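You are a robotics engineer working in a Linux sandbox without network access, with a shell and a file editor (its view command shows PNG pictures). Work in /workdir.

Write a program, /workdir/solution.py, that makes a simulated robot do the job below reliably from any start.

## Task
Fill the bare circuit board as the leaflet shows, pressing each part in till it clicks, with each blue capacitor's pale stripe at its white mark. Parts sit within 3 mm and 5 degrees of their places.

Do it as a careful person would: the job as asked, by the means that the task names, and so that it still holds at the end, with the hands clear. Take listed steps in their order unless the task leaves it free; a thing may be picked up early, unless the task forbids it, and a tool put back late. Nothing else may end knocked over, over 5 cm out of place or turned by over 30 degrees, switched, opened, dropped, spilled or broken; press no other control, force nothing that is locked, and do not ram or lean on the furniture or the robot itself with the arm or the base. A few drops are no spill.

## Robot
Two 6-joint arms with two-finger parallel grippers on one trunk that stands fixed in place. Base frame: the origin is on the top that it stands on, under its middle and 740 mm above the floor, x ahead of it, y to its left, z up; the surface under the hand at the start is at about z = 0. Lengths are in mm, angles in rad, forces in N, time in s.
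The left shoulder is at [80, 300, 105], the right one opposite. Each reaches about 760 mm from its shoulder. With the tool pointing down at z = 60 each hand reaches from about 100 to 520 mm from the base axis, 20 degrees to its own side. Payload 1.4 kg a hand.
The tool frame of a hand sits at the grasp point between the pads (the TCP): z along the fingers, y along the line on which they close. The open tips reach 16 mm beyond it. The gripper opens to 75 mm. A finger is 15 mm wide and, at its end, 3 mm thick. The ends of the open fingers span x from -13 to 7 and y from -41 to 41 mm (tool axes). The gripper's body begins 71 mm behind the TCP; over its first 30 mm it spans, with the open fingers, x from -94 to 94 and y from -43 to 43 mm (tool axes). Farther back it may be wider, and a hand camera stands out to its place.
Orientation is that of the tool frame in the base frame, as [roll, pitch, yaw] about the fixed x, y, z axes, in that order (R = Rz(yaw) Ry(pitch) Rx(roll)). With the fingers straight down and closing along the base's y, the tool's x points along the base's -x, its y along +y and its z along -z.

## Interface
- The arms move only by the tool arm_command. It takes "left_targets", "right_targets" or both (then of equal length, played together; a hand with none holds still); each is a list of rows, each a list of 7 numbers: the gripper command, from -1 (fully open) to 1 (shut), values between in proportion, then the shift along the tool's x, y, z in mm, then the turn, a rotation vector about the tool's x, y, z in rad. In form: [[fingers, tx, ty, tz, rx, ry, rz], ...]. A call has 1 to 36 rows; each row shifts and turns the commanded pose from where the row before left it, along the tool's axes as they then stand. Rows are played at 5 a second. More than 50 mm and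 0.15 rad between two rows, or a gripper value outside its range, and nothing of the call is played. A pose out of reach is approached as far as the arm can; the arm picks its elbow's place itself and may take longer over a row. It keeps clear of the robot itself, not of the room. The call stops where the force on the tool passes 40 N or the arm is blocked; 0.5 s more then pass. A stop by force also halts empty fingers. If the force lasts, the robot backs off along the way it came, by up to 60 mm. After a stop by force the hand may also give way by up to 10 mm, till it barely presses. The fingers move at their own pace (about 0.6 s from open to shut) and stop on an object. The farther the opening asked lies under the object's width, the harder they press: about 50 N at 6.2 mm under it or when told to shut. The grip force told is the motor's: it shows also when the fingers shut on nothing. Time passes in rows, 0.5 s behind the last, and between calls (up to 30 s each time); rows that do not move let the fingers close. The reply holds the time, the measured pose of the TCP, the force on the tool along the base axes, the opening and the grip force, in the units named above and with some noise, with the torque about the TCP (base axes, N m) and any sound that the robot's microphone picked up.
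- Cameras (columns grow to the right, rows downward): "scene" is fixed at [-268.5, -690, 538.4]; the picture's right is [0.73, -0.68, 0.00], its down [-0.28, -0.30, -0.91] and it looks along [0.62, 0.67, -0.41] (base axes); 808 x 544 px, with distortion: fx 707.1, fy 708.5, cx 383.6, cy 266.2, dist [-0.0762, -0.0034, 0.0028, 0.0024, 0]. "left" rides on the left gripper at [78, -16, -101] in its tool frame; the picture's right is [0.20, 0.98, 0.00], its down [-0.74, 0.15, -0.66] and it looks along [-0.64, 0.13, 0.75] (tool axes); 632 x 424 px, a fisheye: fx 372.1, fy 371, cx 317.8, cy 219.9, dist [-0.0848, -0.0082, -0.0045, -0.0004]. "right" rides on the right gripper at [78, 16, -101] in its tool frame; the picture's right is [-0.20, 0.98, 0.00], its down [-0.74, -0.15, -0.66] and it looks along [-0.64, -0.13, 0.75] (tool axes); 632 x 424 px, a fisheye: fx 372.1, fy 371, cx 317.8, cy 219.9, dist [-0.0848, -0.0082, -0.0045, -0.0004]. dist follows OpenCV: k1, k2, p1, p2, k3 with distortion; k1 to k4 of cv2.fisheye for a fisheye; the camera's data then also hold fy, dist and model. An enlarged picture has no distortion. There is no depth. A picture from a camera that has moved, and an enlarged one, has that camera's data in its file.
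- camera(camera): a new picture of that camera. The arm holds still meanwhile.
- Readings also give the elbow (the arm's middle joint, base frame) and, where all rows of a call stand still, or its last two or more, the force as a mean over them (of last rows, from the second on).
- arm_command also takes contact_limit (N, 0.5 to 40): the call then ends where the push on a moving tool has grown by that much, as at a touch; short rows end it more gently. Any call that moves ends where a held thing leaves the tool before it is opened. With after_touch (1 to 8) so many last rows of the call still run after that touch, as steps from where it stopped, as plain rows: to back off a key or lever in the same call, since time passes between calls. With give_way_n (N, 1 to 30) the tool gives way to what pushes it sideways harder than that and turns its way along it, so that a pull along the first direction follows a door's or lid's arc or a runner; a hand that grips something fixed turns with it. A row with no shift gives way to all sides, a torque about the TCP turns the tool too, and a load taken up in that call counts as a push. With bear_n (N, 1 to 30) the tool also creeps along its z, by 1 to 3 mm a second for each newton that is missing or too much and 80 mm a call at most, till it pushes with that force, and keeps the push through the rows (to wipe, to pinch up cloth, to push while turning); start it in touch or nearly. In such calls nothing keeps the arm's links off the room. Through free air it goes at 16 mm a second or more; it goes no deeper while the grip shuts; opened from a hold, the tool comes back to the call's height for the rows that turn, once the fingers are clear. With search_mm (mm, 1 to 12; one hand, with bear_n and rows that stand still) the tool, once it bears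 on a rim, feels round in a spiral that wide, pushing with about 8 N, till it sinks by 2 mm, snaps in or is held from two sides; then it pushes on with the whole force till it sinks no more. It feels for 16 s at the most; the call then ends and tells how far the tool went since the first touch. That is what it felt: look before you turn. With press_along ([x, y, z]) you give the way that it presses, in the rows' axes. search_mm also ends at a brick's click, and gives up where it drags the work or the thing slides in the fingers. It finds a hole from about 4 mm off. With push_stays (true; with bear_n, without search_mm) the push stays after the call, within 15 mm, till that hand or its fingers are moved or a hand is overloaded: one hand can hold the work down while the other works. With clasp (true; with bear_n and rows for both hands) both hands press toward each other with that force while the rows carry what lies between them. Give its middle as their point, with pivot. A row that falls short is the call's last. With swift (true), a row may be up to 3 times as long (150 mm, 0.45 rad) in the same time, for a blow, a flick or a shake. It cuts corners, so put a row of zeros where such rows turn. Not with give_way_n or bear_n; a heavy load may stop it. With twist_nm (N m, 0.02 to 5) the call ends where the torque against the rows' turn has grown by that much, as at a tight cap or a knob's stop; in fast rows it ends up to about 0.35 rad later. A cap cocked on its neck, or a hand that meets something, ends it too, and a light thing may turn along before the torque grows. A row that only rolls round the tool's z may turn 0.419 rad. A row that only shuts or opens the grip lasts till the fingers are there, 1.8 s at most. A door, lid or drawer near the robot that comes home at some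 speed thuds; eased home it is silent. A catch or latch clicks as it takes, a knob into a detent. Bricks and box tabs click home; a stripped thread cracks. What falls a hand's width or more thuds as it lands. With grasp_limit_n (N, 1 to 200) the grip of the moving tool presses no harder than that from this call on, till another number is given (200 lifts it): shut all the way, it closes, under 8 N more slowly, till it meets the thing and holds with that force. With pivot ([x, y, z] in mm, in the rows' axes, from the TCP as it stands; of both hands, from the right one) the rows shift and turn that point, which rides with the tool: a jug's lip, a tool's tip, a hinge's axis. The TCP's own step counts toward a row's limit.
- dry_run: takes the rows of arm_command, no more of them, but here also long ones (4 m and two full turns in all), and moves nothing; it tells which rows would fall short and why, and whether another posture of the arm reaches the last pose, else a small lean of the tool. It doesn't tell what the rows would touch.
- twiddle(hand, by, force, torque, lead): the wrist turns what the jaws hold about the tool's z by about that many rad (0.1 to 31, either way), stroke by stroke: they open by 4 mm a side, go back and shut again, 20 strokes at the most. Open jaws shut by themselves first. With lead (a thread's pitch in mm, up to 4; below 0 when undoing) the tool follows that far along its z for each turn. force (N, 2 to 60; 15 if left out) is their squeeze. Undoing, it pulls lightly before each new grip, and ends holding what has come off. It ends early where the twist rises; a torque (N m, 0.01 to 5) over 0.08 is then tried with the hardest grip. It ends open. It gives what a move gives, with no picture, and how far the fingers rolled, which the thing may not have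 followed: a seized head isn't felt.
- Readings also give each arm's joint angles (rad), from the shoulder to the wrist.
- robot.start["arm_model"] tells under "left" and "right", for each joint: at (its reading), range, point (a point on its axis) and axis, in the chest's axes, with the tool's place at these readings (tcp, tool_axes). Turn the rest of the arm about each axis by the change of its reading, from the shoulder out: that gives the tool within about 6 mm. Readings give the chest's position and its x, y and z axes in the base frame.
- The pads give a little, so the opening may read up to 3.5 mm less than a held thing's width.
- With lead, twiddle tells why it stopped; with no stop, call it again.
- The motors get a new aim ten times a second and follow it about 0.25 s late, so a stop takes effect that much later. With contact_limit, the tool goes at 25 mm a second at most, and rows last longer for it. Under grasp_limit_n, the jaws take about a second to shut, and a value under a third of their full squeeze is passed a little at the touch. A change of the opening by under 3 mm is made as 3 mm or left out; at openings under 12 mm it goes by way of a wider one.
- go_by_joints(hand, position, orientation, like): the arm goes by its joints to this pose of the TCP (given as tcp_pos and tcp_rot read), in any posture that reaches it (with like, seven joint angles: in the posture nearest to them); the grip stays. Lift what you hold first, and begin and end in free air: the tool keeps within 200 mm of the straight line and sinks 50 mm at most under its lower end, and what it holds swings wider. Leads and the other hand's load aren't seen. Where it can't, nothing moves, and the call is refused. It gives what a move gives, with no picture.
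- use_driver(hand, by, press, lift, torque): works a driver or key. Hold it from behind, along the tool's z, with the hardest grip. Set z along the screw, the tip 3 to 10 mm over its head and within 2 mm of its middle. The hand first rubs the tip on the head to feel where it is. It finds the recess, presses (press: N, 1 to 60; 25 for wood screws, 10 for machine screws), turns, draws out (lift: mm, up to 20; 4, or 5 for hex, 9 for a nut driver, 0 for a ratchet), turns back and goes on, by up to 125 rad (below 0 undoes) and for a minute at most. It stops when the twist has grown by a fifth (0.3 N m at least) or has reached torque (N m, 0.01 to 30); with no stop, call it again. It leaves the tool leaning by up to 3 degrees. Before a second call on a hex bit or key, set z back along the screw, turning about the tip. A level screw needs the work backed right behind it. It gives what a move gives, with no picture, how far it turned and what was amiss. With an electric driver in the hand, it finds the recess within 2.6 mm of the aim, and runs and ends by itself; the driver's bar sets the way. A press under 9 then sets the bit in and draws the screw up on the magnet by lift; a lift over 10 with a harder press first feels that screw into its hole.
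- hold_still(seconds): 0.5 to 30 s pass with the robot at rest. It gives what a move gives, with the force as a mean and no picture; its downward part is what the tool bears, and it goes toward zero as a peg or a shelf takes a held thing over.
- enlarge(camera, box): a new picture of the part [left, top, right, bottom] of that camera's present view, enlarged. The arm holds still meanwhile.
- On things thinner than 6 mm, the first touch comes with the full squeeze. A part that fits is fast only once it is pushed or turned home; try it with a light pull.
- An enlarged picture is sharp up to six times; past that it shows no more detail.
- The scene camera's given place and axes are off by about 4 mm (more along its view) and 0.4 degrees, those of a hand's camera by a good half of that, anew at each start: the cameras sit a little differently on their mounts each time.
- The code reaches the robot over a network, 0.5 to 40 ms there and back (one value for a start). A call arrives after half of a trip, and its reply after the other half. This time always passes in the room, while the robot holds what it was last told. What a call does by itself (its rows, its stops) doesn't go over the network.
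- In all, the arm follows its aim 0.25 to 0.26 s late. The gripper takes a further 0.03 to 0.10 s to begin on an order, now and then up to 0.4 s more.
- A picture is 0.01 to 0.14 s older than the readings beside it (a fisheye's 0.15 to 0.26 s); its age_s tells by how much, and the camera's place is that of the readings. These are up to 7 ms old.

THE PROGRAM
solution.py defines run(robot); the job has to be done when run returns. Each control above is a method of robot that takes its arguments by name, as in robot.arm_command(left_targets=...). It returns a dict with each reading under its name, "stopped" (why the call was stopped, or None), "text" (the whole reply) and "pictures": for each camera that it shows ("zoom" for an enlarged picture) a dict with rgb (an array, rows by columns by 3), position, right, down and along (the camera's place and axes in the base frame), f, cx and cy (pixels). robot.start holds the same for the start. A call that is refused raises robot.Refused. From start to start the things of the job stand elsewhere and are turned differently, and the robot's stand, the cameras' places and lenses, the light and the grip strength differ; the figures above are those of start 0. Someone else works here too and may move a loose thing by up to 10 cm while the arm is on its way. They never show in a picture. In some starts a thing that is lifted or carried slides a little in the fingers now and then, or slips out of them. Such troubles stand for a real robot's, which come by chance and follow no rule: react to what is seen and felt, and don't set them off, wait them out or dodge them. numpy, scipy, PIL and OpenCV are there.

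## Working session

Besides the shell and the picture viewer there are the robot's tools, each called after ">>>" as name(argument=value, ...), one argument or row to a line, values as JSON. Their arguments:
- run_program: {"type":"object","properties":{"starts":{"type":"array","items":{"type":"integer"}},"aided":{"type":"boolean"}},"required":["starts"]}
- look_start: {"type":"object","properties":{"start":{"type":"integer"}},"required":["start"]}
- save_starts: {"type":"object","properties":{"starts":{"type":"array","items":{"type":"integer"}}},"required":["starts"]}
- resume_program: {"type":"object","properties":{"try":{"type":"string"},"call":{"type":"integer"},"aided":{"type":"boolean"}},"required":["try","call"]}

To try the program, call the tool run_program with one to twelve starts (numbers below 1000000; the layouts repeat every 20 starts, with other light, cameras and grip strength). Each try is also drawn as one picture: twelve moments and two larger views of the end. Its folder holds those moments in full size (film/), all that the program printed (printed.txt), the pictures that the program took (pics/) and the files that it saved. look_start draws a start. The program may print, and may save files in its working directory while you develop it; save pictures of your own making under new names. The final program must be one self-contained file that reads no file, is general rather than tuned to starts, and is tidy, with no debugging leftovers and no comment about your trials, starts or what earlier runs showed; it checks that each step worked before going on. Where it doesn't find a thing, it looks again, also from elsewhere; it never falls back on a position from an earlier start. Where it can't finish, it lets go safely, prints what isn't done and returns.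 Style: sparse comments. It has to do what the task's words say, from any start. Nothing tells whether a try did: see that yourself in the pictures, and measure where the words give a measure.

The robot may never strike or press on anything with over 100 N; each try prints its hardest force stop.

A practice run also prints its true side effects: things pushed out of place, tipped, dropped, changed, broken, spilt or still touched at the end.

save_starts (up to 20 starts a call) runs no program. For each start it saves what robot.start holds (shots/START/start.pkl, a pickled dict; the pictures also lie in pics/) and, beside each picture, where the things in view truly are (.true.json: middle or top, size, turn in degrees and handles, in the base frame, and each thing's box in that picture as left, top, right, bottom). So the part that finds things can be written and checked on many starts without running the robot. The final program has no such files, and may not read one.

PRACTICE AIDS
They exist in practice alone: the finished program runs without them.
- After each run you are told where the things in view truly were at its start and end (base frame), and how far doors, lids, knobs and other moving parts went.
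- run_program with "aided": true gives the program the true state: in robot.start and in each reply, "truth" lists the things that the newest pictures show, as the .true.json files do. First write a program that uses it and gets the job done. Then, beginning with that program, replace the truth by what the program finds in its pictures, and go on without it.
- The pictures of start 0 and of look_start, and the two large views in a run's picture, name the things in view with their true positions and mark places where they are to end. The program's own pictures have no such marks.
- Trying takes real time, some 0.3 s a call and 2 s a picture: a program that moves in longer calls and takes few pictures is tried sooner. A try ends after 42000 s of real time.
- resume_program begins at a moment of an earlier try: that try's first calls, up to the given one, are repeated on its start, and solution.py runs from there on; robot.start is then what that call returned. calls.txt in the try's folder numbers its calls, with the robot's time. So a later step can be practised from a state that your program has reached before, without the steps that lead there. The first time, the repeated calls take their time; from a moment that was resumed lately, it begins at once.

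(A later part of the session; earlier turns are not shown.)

```bash
cd /workdir && cat src/i_hands.py src/j_job.py
```

```text
# ---------------------------------------------------------------- handling a part

DETOUR = 2 * (STICTION + BACKLASH) + .005
PECK_DEPTH = 5.
PRESSES = (6, 12, 18, 23, 28, 32, 36)


def sureness(T, lengths, angle):
    """Information on a pose, from its spreads along the axes of T."""
    out = np.eye(6) / angle ** 2
    out[:3, :3] = T[:3, :3] / np.square(lengths) @ T[:3, :3].T
    return out


def feet(kind):
    """The points of a part that have to find their places on the board."""
    return np.array([(0, y, 5.) for y in (-15, 15)]) if kind is FUSE else np.c_[kind.pins, np.full(len(kind.pins), -PIN)]


def squared_up(kind, goal, T):
    """Of the poses that fill the same place as the goal, the nearest to T."""
    if kind is not FUSE:
        return goal
    roll = (inv(goal) @ T)[:3, :3]
    return goal @ about(kind.middle, [0, 0, 0, 0, np.arctan2(roll[X, Z] - roll[Z, X], roll[X, X] + roll[Z, Z]), 0])


class Hands(Planner):
    def zoom(self, arm, part, T, margin=12.):
        return arm.look(apply(T, part.kind.middle), part.kind.body.radius + margin)

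    def track(self, part, T, views, spread, held=False):
        """The part's fit in these views, from where it should be; None if it isn't there."""
        kind, scene = part.kind, self.things(part)
        clues = [Clues(view, scene, apply(T, kind.middle)) for view in views]
        fit = follow_up(kind, T, clues, scene, spread)
        return fit if fit.edges > .3 and (held or fit.edges > .4 and fit.quality > .5) else None

    def way_out(self, arm, T, length=STAND_OFF):
        """Joint positions along the roomiest of some straight ways from a tool pose into free air."""
        scene = self.obstacles(arm)
        paths = [arm.away(T, length * unit(up * UP - (1 - up) * T[:3, Z])) for up in (1, .5, 0)]
        paths = [np.array(path) for path in paths if len(path) > 1]
        return max(paths, key=lambda path: (arm.gap(path[1:], scene, 5) + 3).sum(), default=np.zeros((0, 6)))

    def withdraw(self, arm):
        path = self.way_out(arm, arm.tool)
        if len(path):
            arm.follow(path[1:])

    def come_down(self, arm, T):
        path = self.way_out(arm, T)
        if not len(path):
            raise Setback(f'the {arm.name} arm has no way down')
        arm.travel(path[-1], self.obstacles(arm))
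        arm.follow(path[-2::-1])

    def let_go(self, arm, wider=5.):
        arm.load = None
        arm.set_opening(max(arm.width + 1 + wider, 12))

    def forget(self, part, near):
        self.loose = [other for other in self.loose if other is not part]
        self.last_seen = near * (1, 1, 0)

    def spread_fingers(self, part, grip):
        """The opening, and the shift along it, that leave each finger the most room between the part and other things."""
        gaps, tool, best = np.arange(.5, 6.1, .5), part.T @ grip.G, []
        for side in (1, -1):
            points = apply(tool, (FINGER_POINTS + np.multiply.outer(grip.width / 2 + gaps, [[0, 1, 0]])) * (1, side, 1))
            room = clearance(self.things(part), points + 2 * UP, 0, 2.5)
            best.append(gaps[np.argmax(np.minimum(gaps, room) + .05 * gaps)])
        return min(grip.width + sum(best), OPEN), (best[0] - best[1]) / 2

    def close_on(self, arm, part, T, grip, aside=0.):
        """From the stand-off, bring the open fingers round the part at pose T and shut them."""
        goal = T @ grip.G @ shift(y=aside)
        clear = min(TIP + 3 - apply(inv(grip.G), part.kind.bulk.corners)[:, Z].min(), STAND_OFF)
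        for back in (clear, 0):
            arm.glide(goal @ shift(z=-back))
            miss = arm.settle(goal @ shift(z=-back), 10 * UP)
        if miss < 2.5:
            arm.set_opening(0)
        if miss >= 2.5 or abs(arm.width + 1 - grip.width) > 2.5:
            arm.set_opening(max(arm.width + 4, grip.width + 6))
            arm.glide(goal @ shift(z=-STAND_OFF))
            raise Setback(f'the {arm.name} hand did not get hold of the {part.kind.name}')

    def note_grip(self, arm, part, T):
        part.grip = inv(arm.tool) @ T
        part.hold.G = inv(part.grip)[None]

    def take_on(self, arm, part, grip):
        self.loose = [other for other in self.loose if other is not part]
        arm.load, arm.other.load, part.hold = part, None, grip[None]
        part.hold.cost = np.zeros(1)
        self.note_grip(arm, part, arm.tool @ inv(grip.G))

    def check_grip(self, arm):
        """See how the part sits in the fingers."""
        part = arm.load
        view = self.zoom(arm, part, arm.tool @ part.grip)
        T = arm.tool @ part.grip
        fit = self.track(part, T, [view], sureness(arm.tool, (1.2, .6, 1.2), .05), True)
        if fit:
            self.note_grip(arm, part, fit.each[0])
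        return fit

    def pick(self, arm, part, grip):
        self.park(arm.other)
        arm.opening, aside = self.spread_fingers(part, grip)
        arm.travel(arm.joints_for(part.T @ grip.G @ shift(y=aside, z=-STAND_OFF)), self.obstacles(arm))
        fit = self.track(part, part.T, [self.zoom(arm, part, part.T)], sureness(np.eye(4), (2.5, 2.5, 1), .06))
        if not fit or not same_pose(part.kind, fit.each[0], part.T, 9, .2 if fit.edges > .5 else .08):
            self.forget(part, part.middle)
            raise Setback(f'the {part.kind.name} is not where it was')
        try:
            self.close_on(arm, part, fit.each[0], grip, aside)
        except Setback:
            self.forget(part, part.middle)
            raise
        self.take_on(arm, part, grip)
        self.withdraw(arm)
        self.check_grip(arm)

    def hand_over(self, part, leg):
        giver, taker, grip = leg.giver, leg.taker, leg.second
        self.park(taker)
        giver.travel(giver.joints_for(leg.meeting @ inv(part.grip)), self.obstacles(giver))
        taker.opening = min(grip.width + 8, OPEN)
        taker.travel(taker.joints_for(giver.tool @ part.grip @ grip.G @ shift(z=-STAND_OFF)), self.obstacles(taker))
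        before = part.grip
        views = [self.zoom(arm, part, giver.tool @ part.grip, 16) for arm in (taker, giver)]
        views[0].sureness = np.linalg.inv(np.linalg.inv(views[0].sureness) + np.diag(np.repeat([1.5, .008], 3) ** 2))
        fit = self.track(part, giver.tool @ part.grip, views, sureness(giver.tool, (1.2, .6, 1.2), .05), True)
        if not fit:
            raise Setback(f'the {part.kind.name} was not seen in the {giver.name} hand')
        self.note_grip(giver, part, fit.each[1])
        rooms = [hands_apart(giver, Grips(inv(held)[None], part.hold.width, *[None] * 3), taker, grip[None], 8)[0, 0]
                 for held in (before, part.grip)]
        if not same_pose(part.kind, before, part.grip, 6, .25) or rooms[1] < min(rooms[0] - .7, 1):
            raise Setback(f'the {part.kind.name} has shifted in the fingers')
        self.close_on(taker, part, fit.each[0], grip)
        self.let_go(giver, 8)
        self.take_on(taker, part, grip)
        giver.glide(giver.tool @ shift(z=-STAND_OFF - 6))
        self.check_grip(taker)
        self.park(giver)

    def put_down(self, arm, part, goal):
        self.park(arm.other)
        T = goal @ inv(part.grip)
        self.come_down(arm, shift(z=5) @ T)
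        arm.settle(shift(z=5) @ T, within=1.5)
        arm.glide(shift(z=-1.5) @ T)
        part.T = arm.tool @ part.grip
        part.T[Z, 3] = goal[Z, 3]
        self.loose.append(part)
        self.let_go(arm, 8)
        self.withdraw(arm)
        fit = self.track(part, part.T, [self.zoom(arm, part, part.T)], sureness(np.eye(4), (2.5, 2.5, .5), .08))
        if not fit or unlikely(part.kind, fit.T, self.things(part)) > 1:
            self.forget(part, part.middle)
        else:
            part.T = resting(part.kind, fit.T, self.things(part))

    def watch(self, arm, part, goal):
        """Bring the other arm's camera to where it sees the part over its place, from across the holder's view."""
        kind, watcher = part.kind, arm.other
        centre = apply(goal, kind.middle / 2) + 6 * UP
        qs, cameras = watcher.outlooks(centre, (170, 350), (14, 55), 24000)
        eyes, own = cameras[:, :3, 3], unit((arm.tool @ arm.lens())[:3, 3] - centre)
        cost = 2.5 * (unit(eyes - centre) @ own) ** 2 + norm(eyes - centre) / 400
        order = np.argsort(cost)[:4000]
        order = order[watcher.gap(qs[order], self.obstacles(watcher), 18) >= 18][:400:3]
        scene = self.things() + arm.bodies()
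        outline_ = apply(shift(z=PIN) @ goal, np.concatenate([kind.points[::len(kind.points) // 25], *[feet(kind)] * 3]))
        around = circle(kind.size[:2].max() / 2 + 8, BOARD_TOP + 1, *goal[:2, 3], 16)
        cost = [cost[i] - 3 * in_sight(scene, eyes[i], outline_).mean() - in_sight(scene, eyes[i], around).mean() for i in order]
        return self.visit(watcher, qs[order[np.argsort(cost)]], 18) is not None

    def gauge(self, arm, part, goal, fixes):
        """Where the held part is over the board; fixes keeps what each camera's pose had to be corrected by."""
        views = []
        for each, fix in fixes.items():
            view = each.look(apply(inv(fix) @ goal, part.kind.middle / 2) + 5 * UP, part.kind.body.radius + 26)
            told, view.T = view.T, fix @ view.T
            if not self.anchor(view, (3, 3, 2, 1.2, .8, .6)):
                view.sureness = view.sureness / 9
            fixes[each] = view.T @ inv(told)
            views.append(view)
        fit = self.track(part, fixes[arm] @ arm.tool @ part.grip, views, sureness(arm.tool, (1.2, .8, 1.2), .05), True)
        if not fit:
            raise Setback(f'the {part.kind.name} was not seen over its place')
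        self.note_grip(arm, part, inv(fixes[arm]) @ fit.each[0])
        return fit.T

    def misfit(self, arm, part, goal, fixes):
        """The held part's pose, the nearest right pose, and how far its feet are above and beside their places."""
        T = self.gauge(arm, part, goal, fixes)
        goal = squared_up(part.kind, goal, T)
        miss = apply(T, feet(part.kind)) - apply(goal, feet(part.kind))
        self.report(miss, T, goal)
        return T, goal, miss[:, Z].mean(), norm(miss[:, :2]).max()

    def peck(self, arm, aim, height):
        """Rise, and come down on the aim with every joint turning the same way each time."""
        lift = 9 * (arm.joints_for(shift(z=1) @ arm.tool_at(aim)) - aim)
        top = aim + lift * .6 + np.where(lift < -.003, -1, 1) * np.maximum(np.abs(lift), DETOUR)
        rise = [arm.q + share * lift for share in (0, .5, 1, 1.2)] if height < PIN + 3 else []
        arm.play(rise + [top, top] + [aim + share * lift for share in (1.6, 1.5, 1.2, 1, .8, .6, .45, .3, .18, .08, 0, 0)])

    def press(self, arm, part, goal, fixes, clicks):
        """Push straight down, harder and harder, till the part clicks; stop early if its pins stand on the board."""
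        start, trim = arm.q, np.zeros(6)
        push = pressing(start, apply(part.grip, feet(part.kind).mean(0)))
        with contextlib.suppress(Setback):
            for force in PRESSES:
                aim = start + force * push + trim
                arm.play([*np.linspace(arm.aim, aim, 6)[1:], aim])
                if arm.clicks > clicks:
                    break
                if force == PRESSES[1]:
                    _, _, height, aside = self.misfit(arm, part, goal, fixes)
                    if aside > (1.5 if height < PIN - 1 or part.kind is FUSE else .4):
                        break
                trim[3:] += .7 * (start - arm.q)[3:]
        arm.play([*np.linspace(arm.aim, arm.q + 2 * push, 8)[1:], arm.q])

    def drive_home(self, arm, part, goal, fixes):
        """Set the part down lightly, see by how much it misses, and try again till it can be pressed in."""
        kind, clicks, height = part.kind, arm.clicks, PIN + 9
        aim = arm.joints_for(inv(fixes[arm]) @ shift(z=PIN + 1) @ goal @ inv(part.grip))
        for attempt in range(12):
            self.peck(arm, aim, height)
            T, goal, height, aside = self.misfit(arm, part, goal, fixes)
            landed, tool = arm.q, arm.tool
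            if arm.clicks > clicks or angle_between(T, goal) < .07 and height < PIN + 1.5 and aside < .8 + .6 * (height < PIN - 1):
                self.press(arm, part, goal, fixes, clicks)
                if arm.clicks > clicks:
                    return goal
            if angle_between(T, goal) > .4 or not len(self.holds(arm, part, goal, part.hold, True, 2)):
                raise Setback(f'the {kind.name} has shifted in the fingers')
            motion = shift(*RANDOM.normal(0, .08 * max(attempt - 4, 0), 2), height) @ goal @ inv(T)
            aim = aim + (arm.joints_for(motion @ tool) - landed) * (1 if attempt < 2 else .75)
            above = (apply(arm.tool_at(aim) @ inv(tool) @ T, feet(kind)) - apply(goal, feet(kind)))[:, Z].mean()
            aim = arm.joints_for(shift(z=(PIN - PECK_DEPTH if aside < 6 else PIN + 1) - above) @ arm.tool_at(aim))
        raise Setback(f'the {kind.name} did not go into its place')

    def insert(self, arm, part, leg):
        fixes = {}
        self.park(arm.other)
        self.come_down(arm, shift(z=PIN + 10) @ leg.goal @ inv(part.grip))
        for each in [arm, arm.other][:1 + self.watch(arm, part, leg.goal)]:
            view = self.sight(each, unsure=True)
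            fixes[each] = view.T @ inv(each.tool @ each.lens())
        part.T, part.place = self.drive_home(arm, part, leg.goal, fixes), leg.place
        self.seated.append(part)
        self.let_go(arm)
        self.withdraw(arm)
        self.park(arm.other)


# ---------------------------------------------------------------- the job

EASES = (0, .7, 1.4)


class Job(Hands):
    def __init__(self, robot):
        super().__init__(robot)
        self.last_seen, self.in_the_way = None, None

    def begin(self):
        for arm in self.arms:
            if not arm.parked and not arm.sightings:
                arm.follow([arm.q - (0, .15, .05, 0, 0, 0)])
            arm.opening = 0
        for arm in self.arms:
            self.park(arm)
        self.survey()

    def open_places(self):
        return [place for place in LEAFLET if not any(part.place is place for part in self.seated)]

    @property
    def held(self):
        return [arm.load for arm in self.arms if arm.load]

    def look_round(self, centre, radius):
        area, views = SEARCH_AREA[self.within_reach(SEARCH_AREA) & (norm(SEARCH_AREA - centre) < radius)], []
        for arm in sorted(self.arms, key=lambda arm: arm.parked):
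            mine = area[(area[:, Y] * arm.side > -30) | (radius < 150)]
            if len(mine) and (not views or radius >= 150):
                self.park(arm.other)
                arm.opening = 0
                views += self.scan(arm, mine)
        if views:
            self.search(views, area)

    def find_again(self):
        """Look for a part that has moved or fallen, in wider and wider circles."""
        near, self.last_seen, count = self.last_seen, None, len(self.loose)
        for radius in (45, 130, 260):
            if len(self.loose) == count and self.missing():
                self.look_round(near, radius)

    def find(self, kind):
        """Look all over for a part; one that was taken for a like one is looked at anew."""
        alike = {other for _, kinds, _ in SIGNS if kind in kinds for other in kinds}
        for doubted in ((), alike):
            self.loose = [part for part in self.loose if part.kind not in doubted]
            self.look_round(np.zeros(3), np.inf)
            if any(part.kind is kind for part in self.loose):
                return
        raise Setback(f'no {kind.name} was found')

    def set_aside(self, part):
        """The next move that takes a part to a free spot."""
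        for steady, ease in itertools.product((True, not self.held), EASES):
            leg = self.leg(part, self.starts(part, ease), self.rests(part, 60, steady), lambda arm: [], False, ease)
            if leg:
                break
        else:
            self.in_the_way = None
            raise Setback(f'there is no way to set the {part.kind.name} aside')
        if self.held:
            self.in_the_way = None
            self.put_down(leg.giver, part, leg.goal)
        else:
            self.pick(leg.giver, part, leg.first)

    def neighbour(self, parts):
        """A loose part that may be keeping the hands off these."""
        gaps = {other: min(clearance([(other.kind.bulk, other.T)], apply(part.T, part.kind.points), 0, 50) for part in parts)
                for other in self.loose if other not in parts}
        return min((other for other, gap in gaps.items() if gap < 45), key=gaps.get, default=None)

    def step(self, places):
        """Do the next move towards filling one of these places, which are all for one kind of part."""
        kind = places[0][0]
        if self.last_seen is not None and not self.held:
            return self.find_again()
        strays = [part for part in self.held + self.loose if part is self.in_the_way or part.kind is not kind
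                  and (part in self.held or (np.abs(part.middle[:2]) < (70, 100)).all())]
        if strays and (not self.held or strays[0] in self.held):
            return self.set_aside(strays[0])
        parts = self.held or [part for part in self.loose if part.kind is kind]
        if not parts:
            return self.find(kind)
        for ease in EASES[len(self.held):]:
            leg, part = self.plan(parts, places, ease)
            if leg:
                break
        else:
            self.in_the_way = parts[0] if self.held else self.neighbour(parts)
            raise Setback(f'there is no way to handle the {kind.name}')
        if not self.held:
            self.pick(leg.giver, part, leg.first)
        elif leg.taker:
            self.hand_over(part, leg)
        elif leg.place:
            self.insert(leg.giver, part, leg)
        else:
            self.put_down(leg.giver, part, leg.goal)

    def recover(self):
        """Find out what each hand still holds, and bring the hands into free air."""
        for arm in sorted(self.arms, key=lambda arm: arm.load is not None):
            with contextlib.suppress(Setback):
                arm.set_opening(arm.opening)
                if arm.load and arm.width < arm.load.hold.width[0] - 6:
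                    self.forget(arm.load, arm.tool[:3, 3])
                    arm.load = None
                if not arm.load and arm.width > arm.opening + 2:
                    self.let_go(arm, 8)
                for _ in range(2):
                    if arm.gap(arm.q[None], self.obstacles(arm))[0] < 10:
                        self.withdraw(arm)
                if arm.load:
                    self.check_grip(arm)

    def attempt(self, action, *arguments):
        try:
            action(*arguments)
            return True
        except (Setback, ValueError, self.robot.Refused) as trouble:
            print(trouble)
            with contextlib.suppress(ValueError, self.robot.Refused):
                self.recover()
            return False

    def fill(self, kind):
        """Fill the open places of one kind, as long as that gets anywhere."""
        setbacks = steps = 0
        while setbacks < 9 and steps < 40 and (places := [place for place in self.open_places() if place[0] is kind]):
            done, steps = len(self.seated), steps + 1
            if not self.attempt(self.step, places):
                setbacks += 1
                if self.held and setbacks % 3 == 0:
                    self.in_the_way = self.held[0]
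            if len(self.seated) > done:
                setbacks = steps = 0

    def work(self):
        if self.surveyed or any(self.attempt(self.begin) for _ in range(3)):
            for kind in KINDS * 2:
                self.fill(kind)

    def finish(self):
        for _ in range(3):
            if self.held:
                self.attempt(self.set_aside, self.held[0])
        for arm in self.arms * 2:
            self.attempt(self.park, arm)
        for kind, x, y in self.open_places():
            print(f'Not done: the {kind.name} at ({x}, {y}) mm from the middle of the board.')


def run(robot):
    cv2.setNumThreads(1)
    job = Job(robot)
    job.work()
    job.finish()
```

```bash
cd /workdir && cat src/f_grips.py src/g_cell.py
```

```text
# ---------------------------------------------------------------- grips

class Grips:
    """Holds on a part: the tool's pose in its frame, the width, a cost, the offset from the pins' axis, and the way it is turned."""

    def __init__(self, G, width, cost, askew, way):
        self.G, self.width, self.cost, self.askew, self.way = G, width, cost, askew, way

    def __getitem__(self, index):
        return Grips(*(values[index] for values in vars(self).values()))

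    def __len__(self):
        return len(self.G)

    def dearer(self, extra):
        grips = Grips(self.G, self.width, self.cost + extra, self.askew, self.way)
        return grips[np.argsort(grips.cost)[:np.isfinite(grips.cost).sum()]]

    def by_way(self, most):
        return [self[self.way == way] for way in list(dict.fromkeys(self.way))[:most]]


def faces(kind):
    """Where the pads can bear: closing axis, its span, the patch along the other axes, its worth, and the fingers' lowest z."""
    half, height = kind.size[:2] / 2, kind.size[Z]
    return {FUSE: [(X, (-5, 5), (-9, 9), (4, 6), 4, -99)],
            CAPACITOR: [(X, (-16, 16), (-1, 1), (1, 49), 4, -99)],
            RECTIFIER: [(X, (-2.3, 7.5), (-15, 15), (21, 32), 1, 22.5), (X, (-7.2, 7.5), (-15, 15), (0, 21), .5, -99),
                        (Y, (-15, 15), (-2.3, 7.5), (0, 32), 1, -99)],
            CHOKE: [(X, (-6.5, 6.5), (-10, 10), (14, 33), .7, 6), (Y, (-16.5, 16.5), (-5, 5), (17, 21), 3.5, -99)],
            }.get(kind, [(axis, (-half[axis], half[axis]), (-half[1 - axis], half[1 - axis]), (0, height), 1, -99) for axis in (X, Y)])


def end_faces(kind):
    """The same for taking a part by its ends, where its sides can't be got at."""
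    return {FUSE: [(Y, (-19, 19), (-2, 2), (3, 7), 2, -99)],
            CHOKE: [(Z, (0, 35.5), (-4, 4), (-3, 3), .6, -99)],
            }.get(kind, [(Z, (-PIN, kind.size[Z]), (x - 1.5, x + 1.5), (y - 1.5, y + 1.5), 3.2, -99)
                         for x, y in kind.pins[:1 if kind is RECTIFIER else 3]])


def grips_on(kind, axis, span, across, up, worth, floor):
    patch = grid([np.mean(span)], *(np.arange(low + .5, high) for low, high in (across, up)))
    patch = patch[:, [(0, 1, 2), (1, 0, 2), (1, 2, 0)][axis]]
    closing = pose(position=patch.mean(0)) @ [turn(Z, np.pi / 2), np.eye(4), turn(X, np.pi / 2)][axis] @ FLIP
    step = 1.5 if kind.size.max() < 26 else 3.
    offsets = grid(np.arange(-6, 7) * step, [0], np.arange(12.5 + 6 * step, -2, -step / (2 if kind is FUSE else 1)))
    for flip, lean in grid((0, np.pi), np.arange(24) * np.pi / 12):
        base = closing @ turn(Z, flip) @ turn(Y, lean)
        x, _, z = np.moveaxis(apply(inv(base), patch) + offsets[:, None], -1, 0)
        inside = (z < TIP - 1) & (z > -8) & (x < 5.5) & (x > finger_section(z)[0] + 1)
        area, G = inside.sum(1) * worth, base @ pose(position=-offsets)
        keep = (area > 26) & (apply(G, FINGER_POINTS)[..., Z].min(1) > floor)
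        centre = inside[keep] @ patch / inside[keep].sum(1)[:, None]
        depth = -apply(inv(G[keep]), kind.bulk.corners)[..., Z].min(1)
        cost = (1.2 * np.log(np.maximum(140 / area[keep], 1)) + (norm(centre - kind.middle) / 22) ** 2
                + np.clip(depth - 8, 0, 30) / 25 + .01 * np.abs(offsets[keep, X]))
        yield G[keep], np.full(keep.sum(), np.ptp(span)), cost, np.abs(centre[:, int(axis == X)])


@functools.cache
def grips_of(kind, endwise=False):
    axis = {FUSE: Y, CAPACITOR: Z}.get(kind)
    spins = [np.eye(4)] if axis is None else about(kind.middle, np.outer(np.arange(12) * np.pi / 12, np.eye(6)[3 + axis]))
    rows = [(spin @ G, *rest) for face in faces(kind) for G, *rest in grips_on(kind, *face) for spin in spins]
    rows += [row for face in end_faces(kind) * endwise for row in grips_on(kind, *face)]
    return Grips(*(np.concatenate(column) for column in zip(*rows)), np.repeat(np.arange(len(rows)), [len(row[0]) for row in rows]))


def hands_apart(giver, first, taker, second, opening):
    """Room between two hands on one part, while the second comes in open and closes and the first backs off."""
    gaps = []
    for G, width in zip(first.G, first.width):
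        hand = giver.hand_bodies(G, width)
        fingers = [apply(second.G @ shift(z=-back), finger_pairs(second.width + wider))
                   for back, wider in ((0, 0), (0, opening), (12, opening))]
        gap = clearance(hand, np.concatenate(fingers, 1), 0, 4)
        gap = np.minimum(gap, clearance(giver.hand_bodies(G @ shift(z=-12), width + 8)[:2], fingers[0], 0, 4))
        gaps.append(np.minimum(gap, clearance(hand, apply(second.G, taker.palm_balls[:, :3]), taker.palm_balls[:, 3] + 6, 4)))
    return np.array(gaps)


# ---------------------------------------------------------------- finding the parts

SEARCH_AREA = grid(np.arange(-290., 251, 20), np.arange(-420., 421, 20), [12.])
GOOD_FIT = .5


class Part:
    def __init__(self, kind, T):
        self.kind, self.T = kind, T
        self.grip = self.hold = self.place = None

    @property
    def middle(self):
        return apply(self.T, self.kind.middle)


class Cell:
    """What is known of the work place, and the looking that it comes from."""

    def __init__(self, robot):
        self.robot = robot
        self.arms = [Arm(robot, name) for name in SIDE]
        self.arms[0].other, self.arms[1].other = self.arms[::-1]
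        self.loose, self.seated = [], []
        self.surveyed = False

    def things(self, without=None):
        return FURNITURE + [(part.kind.body, part.T) for part in self.loose + self.seated if part is not without]

    def fixed(self, arm):
        return [(ROOM, arm.stand @ inv(arm.foot))]

    def obstacles(self, arm, without=None):
        unseen = [] if self.surveyed else [(Body([box(1400, 1400, (0, 75), 'other')]), np.eye(4))]
        return self.things(without) + self.fixed(arm) + unseen + arm.other.bodies() + arm.other.carried()

    def park(self, arm):
        if not arm.parked:
            arm.travel(arm.home, self.obstacles(arm))
        if arm.adrift:
            arm.reset_command()

    def visit(self, arm, choices, margin=25.):
        """Go to the first of these joint positions that has room and a free way; returns its index."""
        scene = self.obstacles(arm)
        for at in range(0, min(len(choices), 400), 20):
            for index in at + np.flatnonzero(arm.gap(choices[at:at + 20], scene, margin) >= margin)[:2]:
                if path := arm.route(choices[index], scene):
                    arm.travel(choices[index], scene, path)
                    return index
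        return None

    def anchor(self, view, reaches):
        scene = self.things() + [item for arm in self.arms for item in arm.carried()]
        return anchor(view, scene, reaches, landmarks=[(part.kind.bulk, part.T) for part in self.seated])

    def sight(self, arm, point=None, radius=None, unsure=False):
        """Take a picture, anchor it on the furniture, and add it to the arm's calibration."""
        view = arm.look(point, radius)
        if unsure:
            view.sureness = np.diag(np.repeat([3, .012], 3) ** -2.)
        agreed = self.anchor(view, (7, 7, 5, 5) * unsure + (4, 3, 2, 1.2, .8, .6))
        if agreed and agreed[1] > 150:
            arm.learn(view, agreed[0])
        return view

    def calibrate(self, arm):
        """Look at the board from different postures till the arm's errors are known."""
        centre, views = BOARD_TOP * UP, []
        for attempt in range(24):
            found = len(arm.sightings)
            if found:
                qs, cameras = arm.outlooks(centre, (190, 310), (42, 85))
                slopes = arm.camera_slopes(qs[:250])[1] * np.repeat([1, 250], 3)[:, None]
                order = np.argsort(-np.einsum('nij,jk,nik->n', slopes, arm.doubt, slopes) * (1 if found > 1 else -1))
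            else:
                qs, cameras = arm.outlooks(centre + RANDOM.normal(0, 15 * attempt, 3) * (1, 1, 0), (290, 340), (55, 85))
                order = np.argsort(arm.tool_at(qs)[:, X, 3] - arm.tool_at(qs)[:, Z, 3])
            if self.visit(arm, qs[order], 28 if found > 2 else 40) is None:
                continue
            views.append(arm.look())
            information = locate_board(views[-1], 40 if found > 1 else 200)
            if information is not None:
                arm.learn(views[-1], information)
            if len(arm.sightings) == 8:
                break
        else:
            raise Setback(f'the {arm.name} hand did not find the board')
        guesses, arm.sightings = [arm.tool_at(view.q) @ arm.lens() for view in views], []
        for view, guess in zip(views, guesses):
            view.T = guess
            information = locate_board(view, 10)
            if information is not None:
                arm.learn(view, information)
        if not arm.other.sightings:
            arm.other.base = arm.stand @ inv(arm.foot) @ arm.other.foot
        return views

    def covered(self, arm, cameras, points):
        """Which of the points each camera pose shows well, clear of the hand's own fingers."""
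        local = apply(inv(cameras), points)
        pixels = arm.wide.project_local(local)
        steep = (cameras[:, None, Z, 3] - points[:, Z]) > .6 * norm(local)
        fingertip = arm.wide.project_local(apply(inv(arm.lens()), TIP * UP))
        clear = pixels[..., 1] < fingertip[1] - 25 + .55 * np.maximum(np.abs(pixels[..., 0] - fingertip[0]) - 15 - 1.4 * arm.width, 0)
        return arm.wide.holds(pixels, 15) & clear & steep & (norm(local) < 380)

    def scan(self, arm, points, times=2):
        """Wide pictures that between them show the points so many times."""
        qs, cameras = arm.outlooks(points, (200, 320), (50, 88), 3000)
        keep = arm.gap(qs, self.obstacles(arm), 25) >= 25
        qs, shown = qs[keep], self.covered(arm, cameras[keep], points)
        wanted, views = times * shown.any(0).astype(float), []
        while len(qs) and (shown @ wanted).max() > min(12, .1 * len(points)):
            order = np.argsort(-(shown @ wanted))
            index = self.visit(arm, qs[order])
            if index is None:
                break
            views.append(self.sight(arm))
            wanted = np.maximum(wanted - shown[order[index]], 0)
            keep = norm(arm.tool_at(qs)[:, :3, 3] - arm.tool[:3, 3]) > 40
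            qs, shown = qs[keep], shown[keep]
        return views

    def close_up(self, arm, point, radius, before, without=None):
        """An enlarged picture of a place, from a direction unlike those of the views before."""
        qs, cameras = arm.outlooks(point, (175, 290), (38, 75), 6000)
        if not len(qs):
            return None
        offsets = cameras[:, :3, 3] - point
        alike = np.max([unit(offsets) @ unit(view.eye - point) for view in before] + [0 * qs[:, 0]], 0)
        order = np.argsort(3 * alike + .25 * np.abs(qs - arm.q).max(1) + norm(offsets) / 400)[:1500]
        order = order[arm.gap(qs[order], self.obstacles(arm), 20) >= 20]
        blockers = [(TENT, np.eye(4)), (BOARD, np.eye(4))] + self.things(without)[len(FURNITURE):]
        order = [i for i in order[:90] if in_sight(blockers, cameras[i, :3, 3], point[None], 12)[0]
                 and in_sight(arm.bodies(qs[i])[:2], cameras[i, :3, 3], point[None])[0]]
        if self.visit(arm, qs[order], 20) is None:
            return None
        return self.sight(arm, point, radius)

    def inspect(self, point, kinds, radius, without=None):
        """Look at a place from several sides; returns the best fit of these kinds and the views."""
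        scene, views, fit = self.things(without), [], None
        arms = sorted(self.arms, key=lambda arm: abs(norm(arm.stand[:2, 3] - point[:2]) - 340) + 80 * arm.parked)
        for count in (3, 4, 5):
            while arms and len(views) < count:
                self.park(arms[0].other)
                view = self.close_up(arms[0], point, radius, views, without)
                if view is None:
                    arms.pop(0)
                else:
                    views.append(view)
            if len(views) < (count if fit else 1):
                break
            clues = [Clues(view, scene, point) for view in views]
            fit, *others = sorted((recognise(kind, clues, scene, point) for kind in kinds), key=lambda fit: -fit.merit)
            fit.lead = min([fit.lead] + [fit.merit - other.merit for other in others])
            if fit.quality < GOOD_FIT - .2 or fit.quality > GOOD_FIT + .1 and fit.lead > 30:
                break
            point, arms = apply(fit.T, fit.kind.middle), arms[::-1]
        return fit, views

    def missing(self):
        found = [part.kind for part in self.loose + self.seated + [arm.load for arm in self.arms if arm.load]]
        return [kind for kind in KINDS for _ in range(sum(k is kind for k, _, _ in LEAFLET) - found.count(kind))]

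    def within_reach(self, points):
        x, y, _ = apply(self.arms[0].foot @ inv(self.arms[0].stand), points).T
        return (x > 108) & (np.abs(y) < 560)

    def search(self, views, area):
        """Inspect what these views show and the scene doesn't explain, the clearest first, till no part is missing."""
        tried = []
        for least in (.4, .22):
            if not self.missing():
                break
            found = [item for item in strangers(views, self.things(), area) if item[0] > least and self.within_reach(item[1])][:40]
            if least > .3:
                found.sort(key=lambda item: (item[1][Y] > -40, SIGNS.index(item[2]), -item[0]))
            for _, point, (_, kinds, radius) in found:
                known = self.things()[len(FURNITURE):]
                if (set(kinds) & set(self.missing()) and clearance(known, point[None]) > 3
                        and not any(set(kinds) <= set(same) and norm(point - place) < 20 for place, same in tried)
                        and len(tried) < 6):
                    fit, _ = self.inspect(point, kinds, 2.2 * radius + 26)
                    if fit and fit.quality > GOOD_FIT + .2 * (fit.lead < 15):
                        self.loose.append(Part(fit.kind, resting(fit.kind, fit.T, self.things())))
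                    else:
                        tried.append((point, kinds))

    def survey(self):
        views = []
        for arm in self.arms:
            own = self.calibrate(arm)
            own += self.scan(arm, SEARCH_AREA[(SEARCH_AREA[:, Y] * arm.side > -30) & self.within_reach(SEARCH_AREA)])
            arm.gain[:] = white_balance(own, FURNITURE)
            self.park(arm)
            views += own
        self.search(views, SEARCH_AREA)
        self.surveyed = True
```

```bash
cd /workdir && cat src/h_plan.py dev/run.py dev/sum.py dev/v.py dev/mk.sh
```

```text
# ---------------------------------------------------------------- planning

STIFFNESS = np.array([80, 80, 80, 10, 10, 10]) * 1e3
STAND_OFF = 32.
FUSE_AXIS = 42.


def seat(kind, x, y):
    return shift(x, y, FUSE_AXIS - kind.middle[Z] if kind is FUSE else BOARD_TOP)


def pressing(q, point):
    """What to add to the command for each newton that a point of the tool is to push down with."""
    T = forward(q)
    return -(apply(forward(q[..., None, :] + 1e-5 * np.eye(6)), point)[..., Z] - apply(T, point)[..., None, Z]) / 1e-5 / STIFFNESS


class Leg:
    """Taking a part from where it is to a goal, in one hand or by way of both."""

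    def __init__(self, cost, giver, first, goal, taker=None, second=None, meeting=None):
        self.cost, self.giver, self.first, self.goal = cost, giver, first, goal
        self.taker, self.second, self.meeting, self.place = taker, second, meeting, None


def cheapest(legs):
    return min(filter(None, legs), key=lambda leg: leg.cost, default=None)


class Planner(Cell):
    def finger_room(self, tools, openings, scene):
        """Room that the fingers have from the ground, and from other things."""
        points = np.concatenate([apply(tools @ shift(z=-back), finger_pairs(openings, count))
                                 for back, count in ((0, None), (12, 30))], 1)
        return clearance(GROUND, points, 0, 4), clearance(scene[len(GROUND):], points, 0, 4)

    def holds(self, arm, part, T, grips, seating=False, ease=0.):
        """Those of the grips that the arm can have on the part at this pose, the best first."""
        tools = T @ grips.G
        lean = np.arccos(np.clip(-tools[:, Z, Z], -1, 1))
        keep = (lean < .56 + .1 * ease) & (grips.askew < 2.2 + 2 * ease) & (np.abs(tools[:, Z, Y]) < .1) if seating else lean < 1.1
        grips, tools, lean = grips[keep], tools[keep], lean[keep]
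        q = arm.joints_for(tools)
        spare = np.minimum(slack(q), slack(arm.joints_for(shift(z=16) @ tools if seating else tools @ shift(z=-STAND_OFF))))
        if seating:
            spare = np.minimum(spare, slack(q + 30 * pressing(q, TIP * UP)) + .03)
        keep = np.flatnonzero(spare > .06 - .035 * ease)
        keep = keep[np.argsort(grips.cost[keep] + lean[keep])[:2500]]
        if not len(keep):
            return grips[keep]
        grips, tools, lean, q, spare = grips[keep], tools[keep], lean[keep], q[keep], spare[keep]
        scene = self.things(part)
        ground, room = self.finger_room(tools, grips.width + 5 - 2 * ease, scene)
        body = np.minimum(clearance(scene, apply(tools, arm.palm_balls[:, :3]), arm.palm_balls[:, 3], 15),
                          arm.body_gap(q, scene + self.fixed(arm)))
        good = (ground > .9 - ease) & (room > 1 - ease) & (body > 6 - 3 * ease)
        extra = (.5 * np.maximum(3.5 - room, 0) + .3 * np.maximum(2 - ground, 0) + (15 - body) / 15
                 + (lean / (.3 if seating else .8)) ** 2 + 3 * np.maximum(.2 - spare, 0))
        return grips.dearer(np.where(good, extra, np.inf))

    @functools.cache
    def postures(self, arm):
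        """Joint positions with the tool in the open space between the arms."""
        places = apply(arm.stand @ inv(arm.foot), RANDOM.uniform((190, -150, 95), (400, 150, 270), (60000, 3)))
        q = arm.joints_for(pose(Rotation.random(len(places), RANDOM).as_matrix(), places))
        q = q[slack(q) > .1][:9000]
        q = q[arm.gap(q, FURNITURE + self.fixed(arm), 20) >= 20]
        return q, arm.tool_at(q)

    def meeting(self, part, giver, first, taker, second):
        """A cost and a pose of the part at which both arms can hold it and come and go."""
        q2, tools = self.postures(taker)
        poses = tools @ inv(second)
        q1 = giver.joints_for(poses @ first)
        keep = slack(q1) > .1
        q1, q2, poses = q1[keep], q2[keep], poses[keep]
        backs = [arm.joints_for(poses @ G @ shift(z=-STAND_OFF - 8)) for arm, G in ((giver, first), (taker, second))]
        spare = np.min([slack(q) for q in (q1, q2, *backs)], 0)
        cost = 4 * np.maximum(.35 - spare, 0) + poses[:, Z, 3] / 250 + .3 * (np.abs(poses[:, :2, 3]) < (100, 130)).all(1)
        order = [i for i in np.argsort(cost) if spare[i] > .1][:24]
        if not order:
            return None
        scene = self.things(part) + self.fixed(giver)
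        room = np.min([arm.gap(q[order], scene, 20, False) for arm, q in zip((giver, taker) * 2, (q1, q2, *backs))], 0)
        for i in np.array(order)[room >= 20][:8]:
            if all(arm.body_gap(q[None], arm.other.bodies(other), 20)[0] >= 20
                   for arm, q, other in ((giver, q1[i], q2[i]), (taker, q2[i], q1[i]))):
                return cost[i], poses[i]
        return None

    def handover(self, part, giver, starts, taker, ends, bound, ease):
        """The best leg that passes the part from one arm to the other, if it costs less than the bound."""
        pairs = [(a.cost[0] + b.cost[0] + 1.5 * max(angle, 0), a, b, goal) for a in starts.by_way(30) for goal, grips in ends
                 for b in grips.by_way(14) if (angle := a.G[0, :3, Z] @ b.G[0, :3, Z]) < .55]
        best = None
        for hope, a, b, goal in sorted(pairs, key=lambda pair: pair[0])[:60]:
            if hope + 1.2 > bound:
                break
            fixed, a, b = hope - a.cost[0] - b.cost[0], a[:: len(a) // 24 + 1], b[:10]
            meeting = self.meeting(part, giver, a.G[len(a) // 2], taker, b.G[0])
            if meeting is None or hope + meeting[0] > bound:
                continue
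            room = hands_apart(giver, a, taker, b, 8)
            costs = np.where(room > 1 - ease, a.cost[:, None] + b.cost + .6 * np.maximum(3.2 - room, 0), np.inf) + fixed + .5
            i, j = np.unravel_index(costs.argmin(), costs.shape)
            meeting = costs[i, j] + meeting[0] < bound and self.meeting(part, giver, a.G[i], taker, b.G[j])
            if meeting:
                bound = costs[i, j] + meeting[0]
                best = Leg(bound, giver, a[i], goal, taker, b[j], meeting[1])
        return best

    def leg(self, part, starts, goals, ends, seating, ease=0., bound=14.):
        """The best leg from the holds at the start (by arm) to any of the goals, whose holds are in ends."""
        legs = []
        for (arm, grips), goal in itertools.product(starts.items(), goals):
            both = self.holds(arm, part, goal, grips, seating, ease)
            if len(both):
                legs.append(Leg(both.cost[0], arm, both[0], goal))
        for arm, grips in starts.items():
            best = cheapest(legs)
            legs.append(self.handover(part, arm, grips, arm.other, ends(arm.other), best.cost if best else bound, ease))
        return cheapest(legs)

    def rests(self, part, count, steady=True):
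        """Some poses of the part on free ground between the arms: steady ones, or as it hangs from a hand that points down."""
        kind, scene = part.kind, self.things(part)
        spots = apply(self.arms[0].stand @ inv(self.arms[0].foot), RANDOM.uniform((190, -200, 0), (380, 200, 0), (600, 3)))
        reach = kind.body.radius + 4
        edge = np.min([spots[:, X] + 190, 300 - np.abs(spots[:, Y])], 0)
        spots[:, Z] = np.where(edge > 0, PALLET_TOP, 0)
        room = np.minimum(clearance(scene[len(GROUND):], spots[:, None] + 6 * UP, reach, 25), 3 * (np.abs(edge) - reach + 4))
        spots = spots[np.argsort(-room + norm(spots[:, :2] - (-100, self.arms[0].stand[Y, 3] - 300)) / 15)[:min(40, (room > 0).sum())]]
        tilt = np.pi / 2 + .125 * (kind is CHOKE)
        lying = ([turn(Y, a) for a in np.arange(24) * np.pi / 12] if kind is FUSE else
                 [turn(Y, tilt) @ turn(Z, a) for a in np.arange(24) * np.pi / 12] if kind is CAPACITOR else
                 [turn(Y, -tilt)] if kind is RECTIFIER else [turn(Y, tilt), turn(Y, -tilt)] + [np.eye(4)] * (kind is RELAY))
        if not steady:
            lying = [FLIP @ turn(Y, lean) @ pose(part.grip[:3, :3]) for lean in (-.4, -.2, 0, .2, .4)]
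        poses = []
        for spot in spots[RANDOM.integers(len(spots), size=count)] if len(spots) else []:
            T = turn(Z, RANDOM.uniform(0, 2 * np.pi)) @ lying[RANDOM.integers(len(lying))] @ pose(position=-kind.middle)
            poses.append(pose(position=spot - apply(T, kind.body.corners)[:, Z].min() * UP) @ T)
        return poses

    def starts(self, part, ease=0.):
        holder = [arm for arm in self.arms if arm.load is part]
        options = ({holder[0]: part.hold} if holder else
                   {arm: self.holds(arm, part, part.T, grips_of(part.kind, ease > 0), False, ease) for arm in self.arms})
        return {arm: grips for arm, grips in options.items() if len(grips)}

    def plan(self, parts, places, ease=0.):
        """The first leg of the best way for one of the parts into one of the places, and that part."""
        kind = parts[0].kind
        goals = [(seat(*place) @ S, place) for place in places for S in symmetries(kind)]
        poses = [goal for goal, _ in goals]

        @functools.cache
        def ends(arm):
            return [(goal, self.holds(arm, parts[0], goal, grips_of(kind), True, ease)) for goal in poses]

        starts, best, chosen = [self.starts(part, ease) for part in parts], None, None
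        for part, holds in zip(parts, starts):
            leg = self.leg(part, holds, poses, ends, True, ease, best.cost if best else 14)
            if leg and leg is cheapest([best, leg]):
                best, chosen = leg, part
        if best:
            best.place = next(place for goal, place in goals if goal is best.goal)
        bound = best.cost - 3 if best else np.inf
        for attempt, (part, holds) in zip(range(24), itertools.cycle([pair for pair in zip(parts, starts) if pair[1]])):
            if bound < 5 + .25 * attempt:
                break
            rests = self.rests(part, 40 if attempt % 3 < 2 else 1)
            first = self.leg(part, holds, rests, lambda arm: [(T, self.holds(arm, part, T, grips_of(kind))) for T in rests if len(rests) < 2], False, ease)
            if first:
                onward = {arm: self.holds(arm, part, first.goal, grips_of(kind)) for arm in self.arms}
                second = self.leg(part, onward, poses, ends, True, 0, min(bound - first.cost / 3, 14))
                if second and first.cost / 3 + second.cost < bound:
                    best, chosen, bound = first, part, first.cost / 3 + second.cost
        return best, chosen

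import sys,pickle,time,io,os,traceback,re
SEEN=set(); MOVES=[]
LOG=[]; CALLS=[0]; T00=[0]
def pack(v): return dict(new=1,jpg=cv2.imencode('.png',v.rgb)[1],T=v.T,focus=v.focus,middle=v.middle,bend=v.bend,sureness=v.sureness,name=v.name,gain=v.gain,riding=[T for b,T in v.riding],standing=[T for b,T in v.standing])
def shared():
    S={'ROOM':ROOM,'RAILS':RAILS}
    for k in KINDS: S['k'+k.name]=k
    for i,p in enumerate(LEAFLET): S[f'p{i}']=p
    return S
def dump_job(job):
    S={id(v):k for k,v in shared().items()}; S[id(job.robot)]='robot'
    class P(pickle.Pickler):
        def persistent_id(s,o): return S.get(id(o)) or (('cls',o.__name__) if isinstance(o,type) and globals().get(o.__name__) is o and o.__name__!='Rotation' else None)
    f=io.BytesIO(); P(f).dump(job); return f.getvalue()
def load_job(data,robot):
    S=dict(shared(),robot=robot)
    class U(pickle.Unpickler):
        def persistent_load(s,k): return globals()[k[1]] if isinstance(k,tuple) else S[k]
    return U(io.BytesIO(data)).load()
class Counted:
    def __init__(s,r): s.r=r; s.start=r.start; s.Refused=r.Refused; s.t=0
    def __getattr__(s,n):
        def f(**k):
            CALLS[0]+=1; o=getattr(s.r,n)(**k); s.t=o.get('time_s',s.t)
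            if n=='arm_command':
                h='left' if 'left_targets' in k else 'right'
                odd=[l for l in o['text'].split('\n') if not l.startswith(('time_s','left_','right_','chest'))and l.strip()]
                odd=[l for l in odd if re.sub(r'[-\d.]+','',l) not in SEEN or 'heard' in l or 'short' in l]; SEEN.update(re.sub(r'[-\d.]+','',l) for l in odd)
                if odd or o['stopped']: say('   !',h,o['stopped'],odd)
            return o
        return f
def say(*a): OUT.write(' '.join(str(x) for x in (CALLS[0],)+a)+'\n'); OUT.flush()
def wrap(cls,name,before=None,after=None):
    f=getattr(cls,name)
    def g(self,*a,**k):
        if before: before(self,*a,**k)
        o=f(self,*a,**k)
        if after: after(o,self,*a,**k)
        return o
    setattr(cls,name,g)
def instrument():
    def tracked(fit,job,part,T,views,spread,held=False):
        LOG.append(dict(tag='track',call=CALLS[0],kind=part.kind.name,T=T,spread=spread,views=[pack(v) for v in views],fit=fit and dict(vars(fit),kind=None),scene=[(p.kind.name,p.T) for p in job.loose+job.seated if p is not part]))
        c=apply(T,part.kind.middle)
        if fit: say('   fit',f'#{len(LOG)-1} e{fit.edges:.2f} c{fit.colour:.2f}',*[twist_at(c,e@inv(T))*np.repeat([1,57.3],3) for e in fit.each])
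        else: say('   fit',f'#{len(LOG)-1} NONE')
    wrap(Hands,'track',after=tracked)
    def inspected(o,job,point,kinds,radius,without=None):
        fit,views=o; LOG.append(dict(tag='inspect',call=CALLS[0],point=point,kinds=[k.name for k in kinds],fit=fit and dict(vars(fit),kind=fit.kind.name),views=[pack(v) for v in views],scene=[(p.kind.name,p.T) for p in job.loose+job.seated]))
        say(' inspect',f'#{len(LOG)-1}',point,fit and f'{fit.kind.name} q{fit.quality:.2f} lead{fit.lead:.0f} n{len(views)}')
    wrap(Cell,'inspect',after=inspected)
    Hands.report=lambda job,miss,T,goal: say('  peck' if sys._getframe(2).f_code.co_name!='press' else '  probe',' '.join(str(m) for m in miss),log6(T@inv(goal))[3:]*57.3)
    def planned(o,job,parts,places,ease=0):
        leg,p=o; say('plan',parts[0].kind.name,ease,leg and f"{leg.giver.name[0]}{leg.taker.name[0] if leg.taker else ''}{'' if leg.place else '>put'} {leg.cost:.1f}",f'{time.process_time()-T00[0]:.0f}s')
    wrap(Planner,'plan',lambda *a,**k:T00.__setitem__(0,time.process_time()),planned)
    for n in('pick','hand_over','put_down','insert','find','find_again','set_aside','recover'): wrap(Job,n,lambda job,*a,n=n:say(' '+n,f't={job.robot.t:.0f}'))
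    N=[0]
    def sighted(view,job,arm,point=None,radius=None,unsure=False):
        if unsure:
            LOG.append(dict(tag='sight',call=CALLS[0],views=[pack(view)],fit=None,q=view.q,scene=[(p.kind.name,p.T) for p in job.loose+job.seated]))
            c=view.eye+150*view.T[:3,2]; say('   sight',f'#{len(LOG)-1}',arm.name,twist_at(c,view.T@inv(OLD[0]))*np.repeat([1,57.3],3),twist_at(c,view.T@inv(arm.tool@arm.lens()))[:3])
    OLD=[0]; wrap(Arm,'look',None,lambda v,*a:OLD.__setitem__(0,v.T)); wrap(Cell,'sight',after=sighted)
    def moved(text,arm,qs,**k):
        MOVES.append((CALLS[0],arm.name,np.array(qs),arm.motors,arm.force,sys._getframe(2).f_code.co_name))
        if MOVES[-1][-1]=='press': say('   press',(arm.q-arm.aim)*1e3,arm.force,(arm.tool@arm.load.grip)[:3,3])
        elif np.abs(arm.q-arm.aim).max()>.035: say('   OFF',arm.name,(arm.q-arm.aim)*1e3)
    wrap(Arm,'play',after=moved)
    wrap(Arm,'settle',lambda arm,T,point=np.zeros(3),**k:N.__setitem__(0,(CALLS[0],norm(apply(arm.tool,point)-apply(T,point)))),lambda o,arm,*a,**k:say('   settle',f'{N[0][1]:.1f}->{o:.1f} in {CALLS[0]-N[0][0]}'))
    wrap(Arm,'set_opening',None,lambda o,arm,w,**k:say('   width',arm.name,f'{w:.1f} {arm.width:.1f}'))
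    wrap(Arm,'reset_command',None,lambda o,arm:say('   reset',arm.name,arm.adrift,(arm.q-arm.aim)*1e3))
    wrap(Job,'step',lambda job,places:CK.__setitem__(CALLS[0],dump_job(job)))
    rec=Job.recover
    def recover(job):
        if sys.exc_info()[0] and not issubclass(sys.exc_info()[0],Setback): say('SETBACK',traceback.format_exc())
        rec(job)
    Job.recover=recover
    NS=[0]
    def told(s,*a):
        say('SETBACK',*a); Exception.__init__(s,*a); NS[0]+=1
        if NS[0]>14: raise KeyboardInterrupt
    Setback.__init__=told
CK={}
import builtins
def print(*a):
    if str(a[0]).startswith('Not done'): say(*a)
def run(robot):
    global OUT
    np.set_printoptions(precision=1,suppress=True,linewidth=200); cv2.setNumThreads(1)
    OUT=open('trace.txt','w'); instrument(); robot=Counted(robot); job=None
    try:
        if RESUME:
            CALLS[0]=RESUME[1]; job=load_job(pickle.load(open(f'/workdir/runs/{RESUME[0]}/ck.pkl','rb'))[RESUME[1]],robot)
        else:
            job=Job(robot)
        if LIMIT:
            step=Job.step; n0=len(job.seated)
            def limited(self,places):
                if len(self.seated)>=n0+LIMIT: raise KeyboardInterrupt
                step(self,places)
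            Job.step=limited
        job.work(); job.finish()
    except KeyboardInterrupt: pass
    except Exception: say(traceback.format_exc()); builtins.print(traceback.format_exc()[-600:])
    finally:
        if job: CK[CALLS[0]]=dump_job(job)
        pickle.dump(CK,open('ck.pkl','wb')); pickle.dump(LOG,open('log.pkl','wb')); pickle.dump(MOVES,open('moves.pkl','wb'))
    builtins.print(len(job.seated),'seated',CALLS[0],'calls',round(time.process_time()),'s cpu')
# sum.py run : one line per step, compact
import sys,re,glob
for d in sorted(glob.glob(f'/workdir/runs/{sys.argv[1]}*')):
    out=[];line='';pk=0
    for l in open(d+'/trace.txt'):
        w=l.split()
        if len(w)<2: continue
        if w[1]=='plan':
            name=' '.join(w[2:-4]) if w[-2]!='None' else ' '.join(w[2:-3]); 
            if not line: line=f'{w[0]} {name}:'
            if w[-2]=='None': line+=' NOPLAN'
        elif w[1] in('pick','hand_over','put_down','insert','find','find_again','set_aside'): line+=' '+w[1][:4]+('2' if w[1]=='find_again' else ''); pk=0
        elif w[1]=='peck': line+='.'
        elif w[1]=='probe': line+='p'+re.findall(r'([-\d.]+) *\]',l)[0]
        elif w[1]=='press': pk+=1; 
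        elif w[1]=='SETBACK': line+=f' [{w[0]} {" ".join(w[2:])[:70]}]'
        elif 'heard' in l and 'snap' not in l: line+=f' <{w[0]} {l[l.index("heard"):].strip()[:30]}>'
        elif 'snap' in l: out.append(line+f' snap{pk+1}'); line=''
        elif w[1] in('Not','Traceback'): line+=' '+l.strip()[:60]
    print(d.split('/')[-1]); print('\n'.join('  '+o for o in out+[line] if o and (len(sys.argv)<3 or '[' in o or 'NOPLAN' in o or '<' in o or 'find' in o or o.count('.')>8)))
# v.py run idx... : draw logged fits
exec(open('/workdir/dev/lib.py').read())
def unp(p): return unpack(dict(p,rgb=cv2.imdecode(p['jpg'],1)))
def getlog(r): return pickle.load(open(glob.glob(f'/workdir/runs/{r}*')[0]+'/log.pkl','rb'))
def views_of(e):
    V=[unp(p) for p in e['views']]
    for v,p in zip(V,e['views']): v.gain=p['gain']
    return V
def scene_of(e): return FURNITURE+[(BY[k].body,T) for k,T in e['scene']]
if __name__=='__main__':
    L=getlog(sys.argv[1]); ims=[]
    for n in sys.argv[2:]:
        e=L[int(n)]; f=e['fit']
        for k,v in enumerate(views_of(e)):
            sc=scene_of(e); im=draw(v,[(BOARD,np.eye(4)),(PALLET,np.eye(4)),(BLOCKS,np.eye(4))],sc,col=(255,255,0))
            if e['tag']=='track': im=draw(v,[(BY[e['kind']].body,f['each'][k] if f else e['T'])],sc,img=im,col=(255,0,255) if f else (255,0,0))
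            elif f: im=draw(v,[(BY[f['kind']].body,f['each'][k])],sc,img=im)
            ims.append(label(im,f"#{n} {v.name}"))
    sheet(ims,min(len(ims),3 if len(ims)!=4 else 2),size=632 if len(ims)<7 else 480)
#!/bin/bash
# mk.sh LIMIT [try call]
cd /workdir
if [ -n "$2" ]; then R="('$2',$3)"; else R=None; fi
printf "\nLIMIT=$1; RESUME=$R\n" > dev/_cfg.py
./build.sh dev/run.py dev/_cfg.py $EXTRA
```

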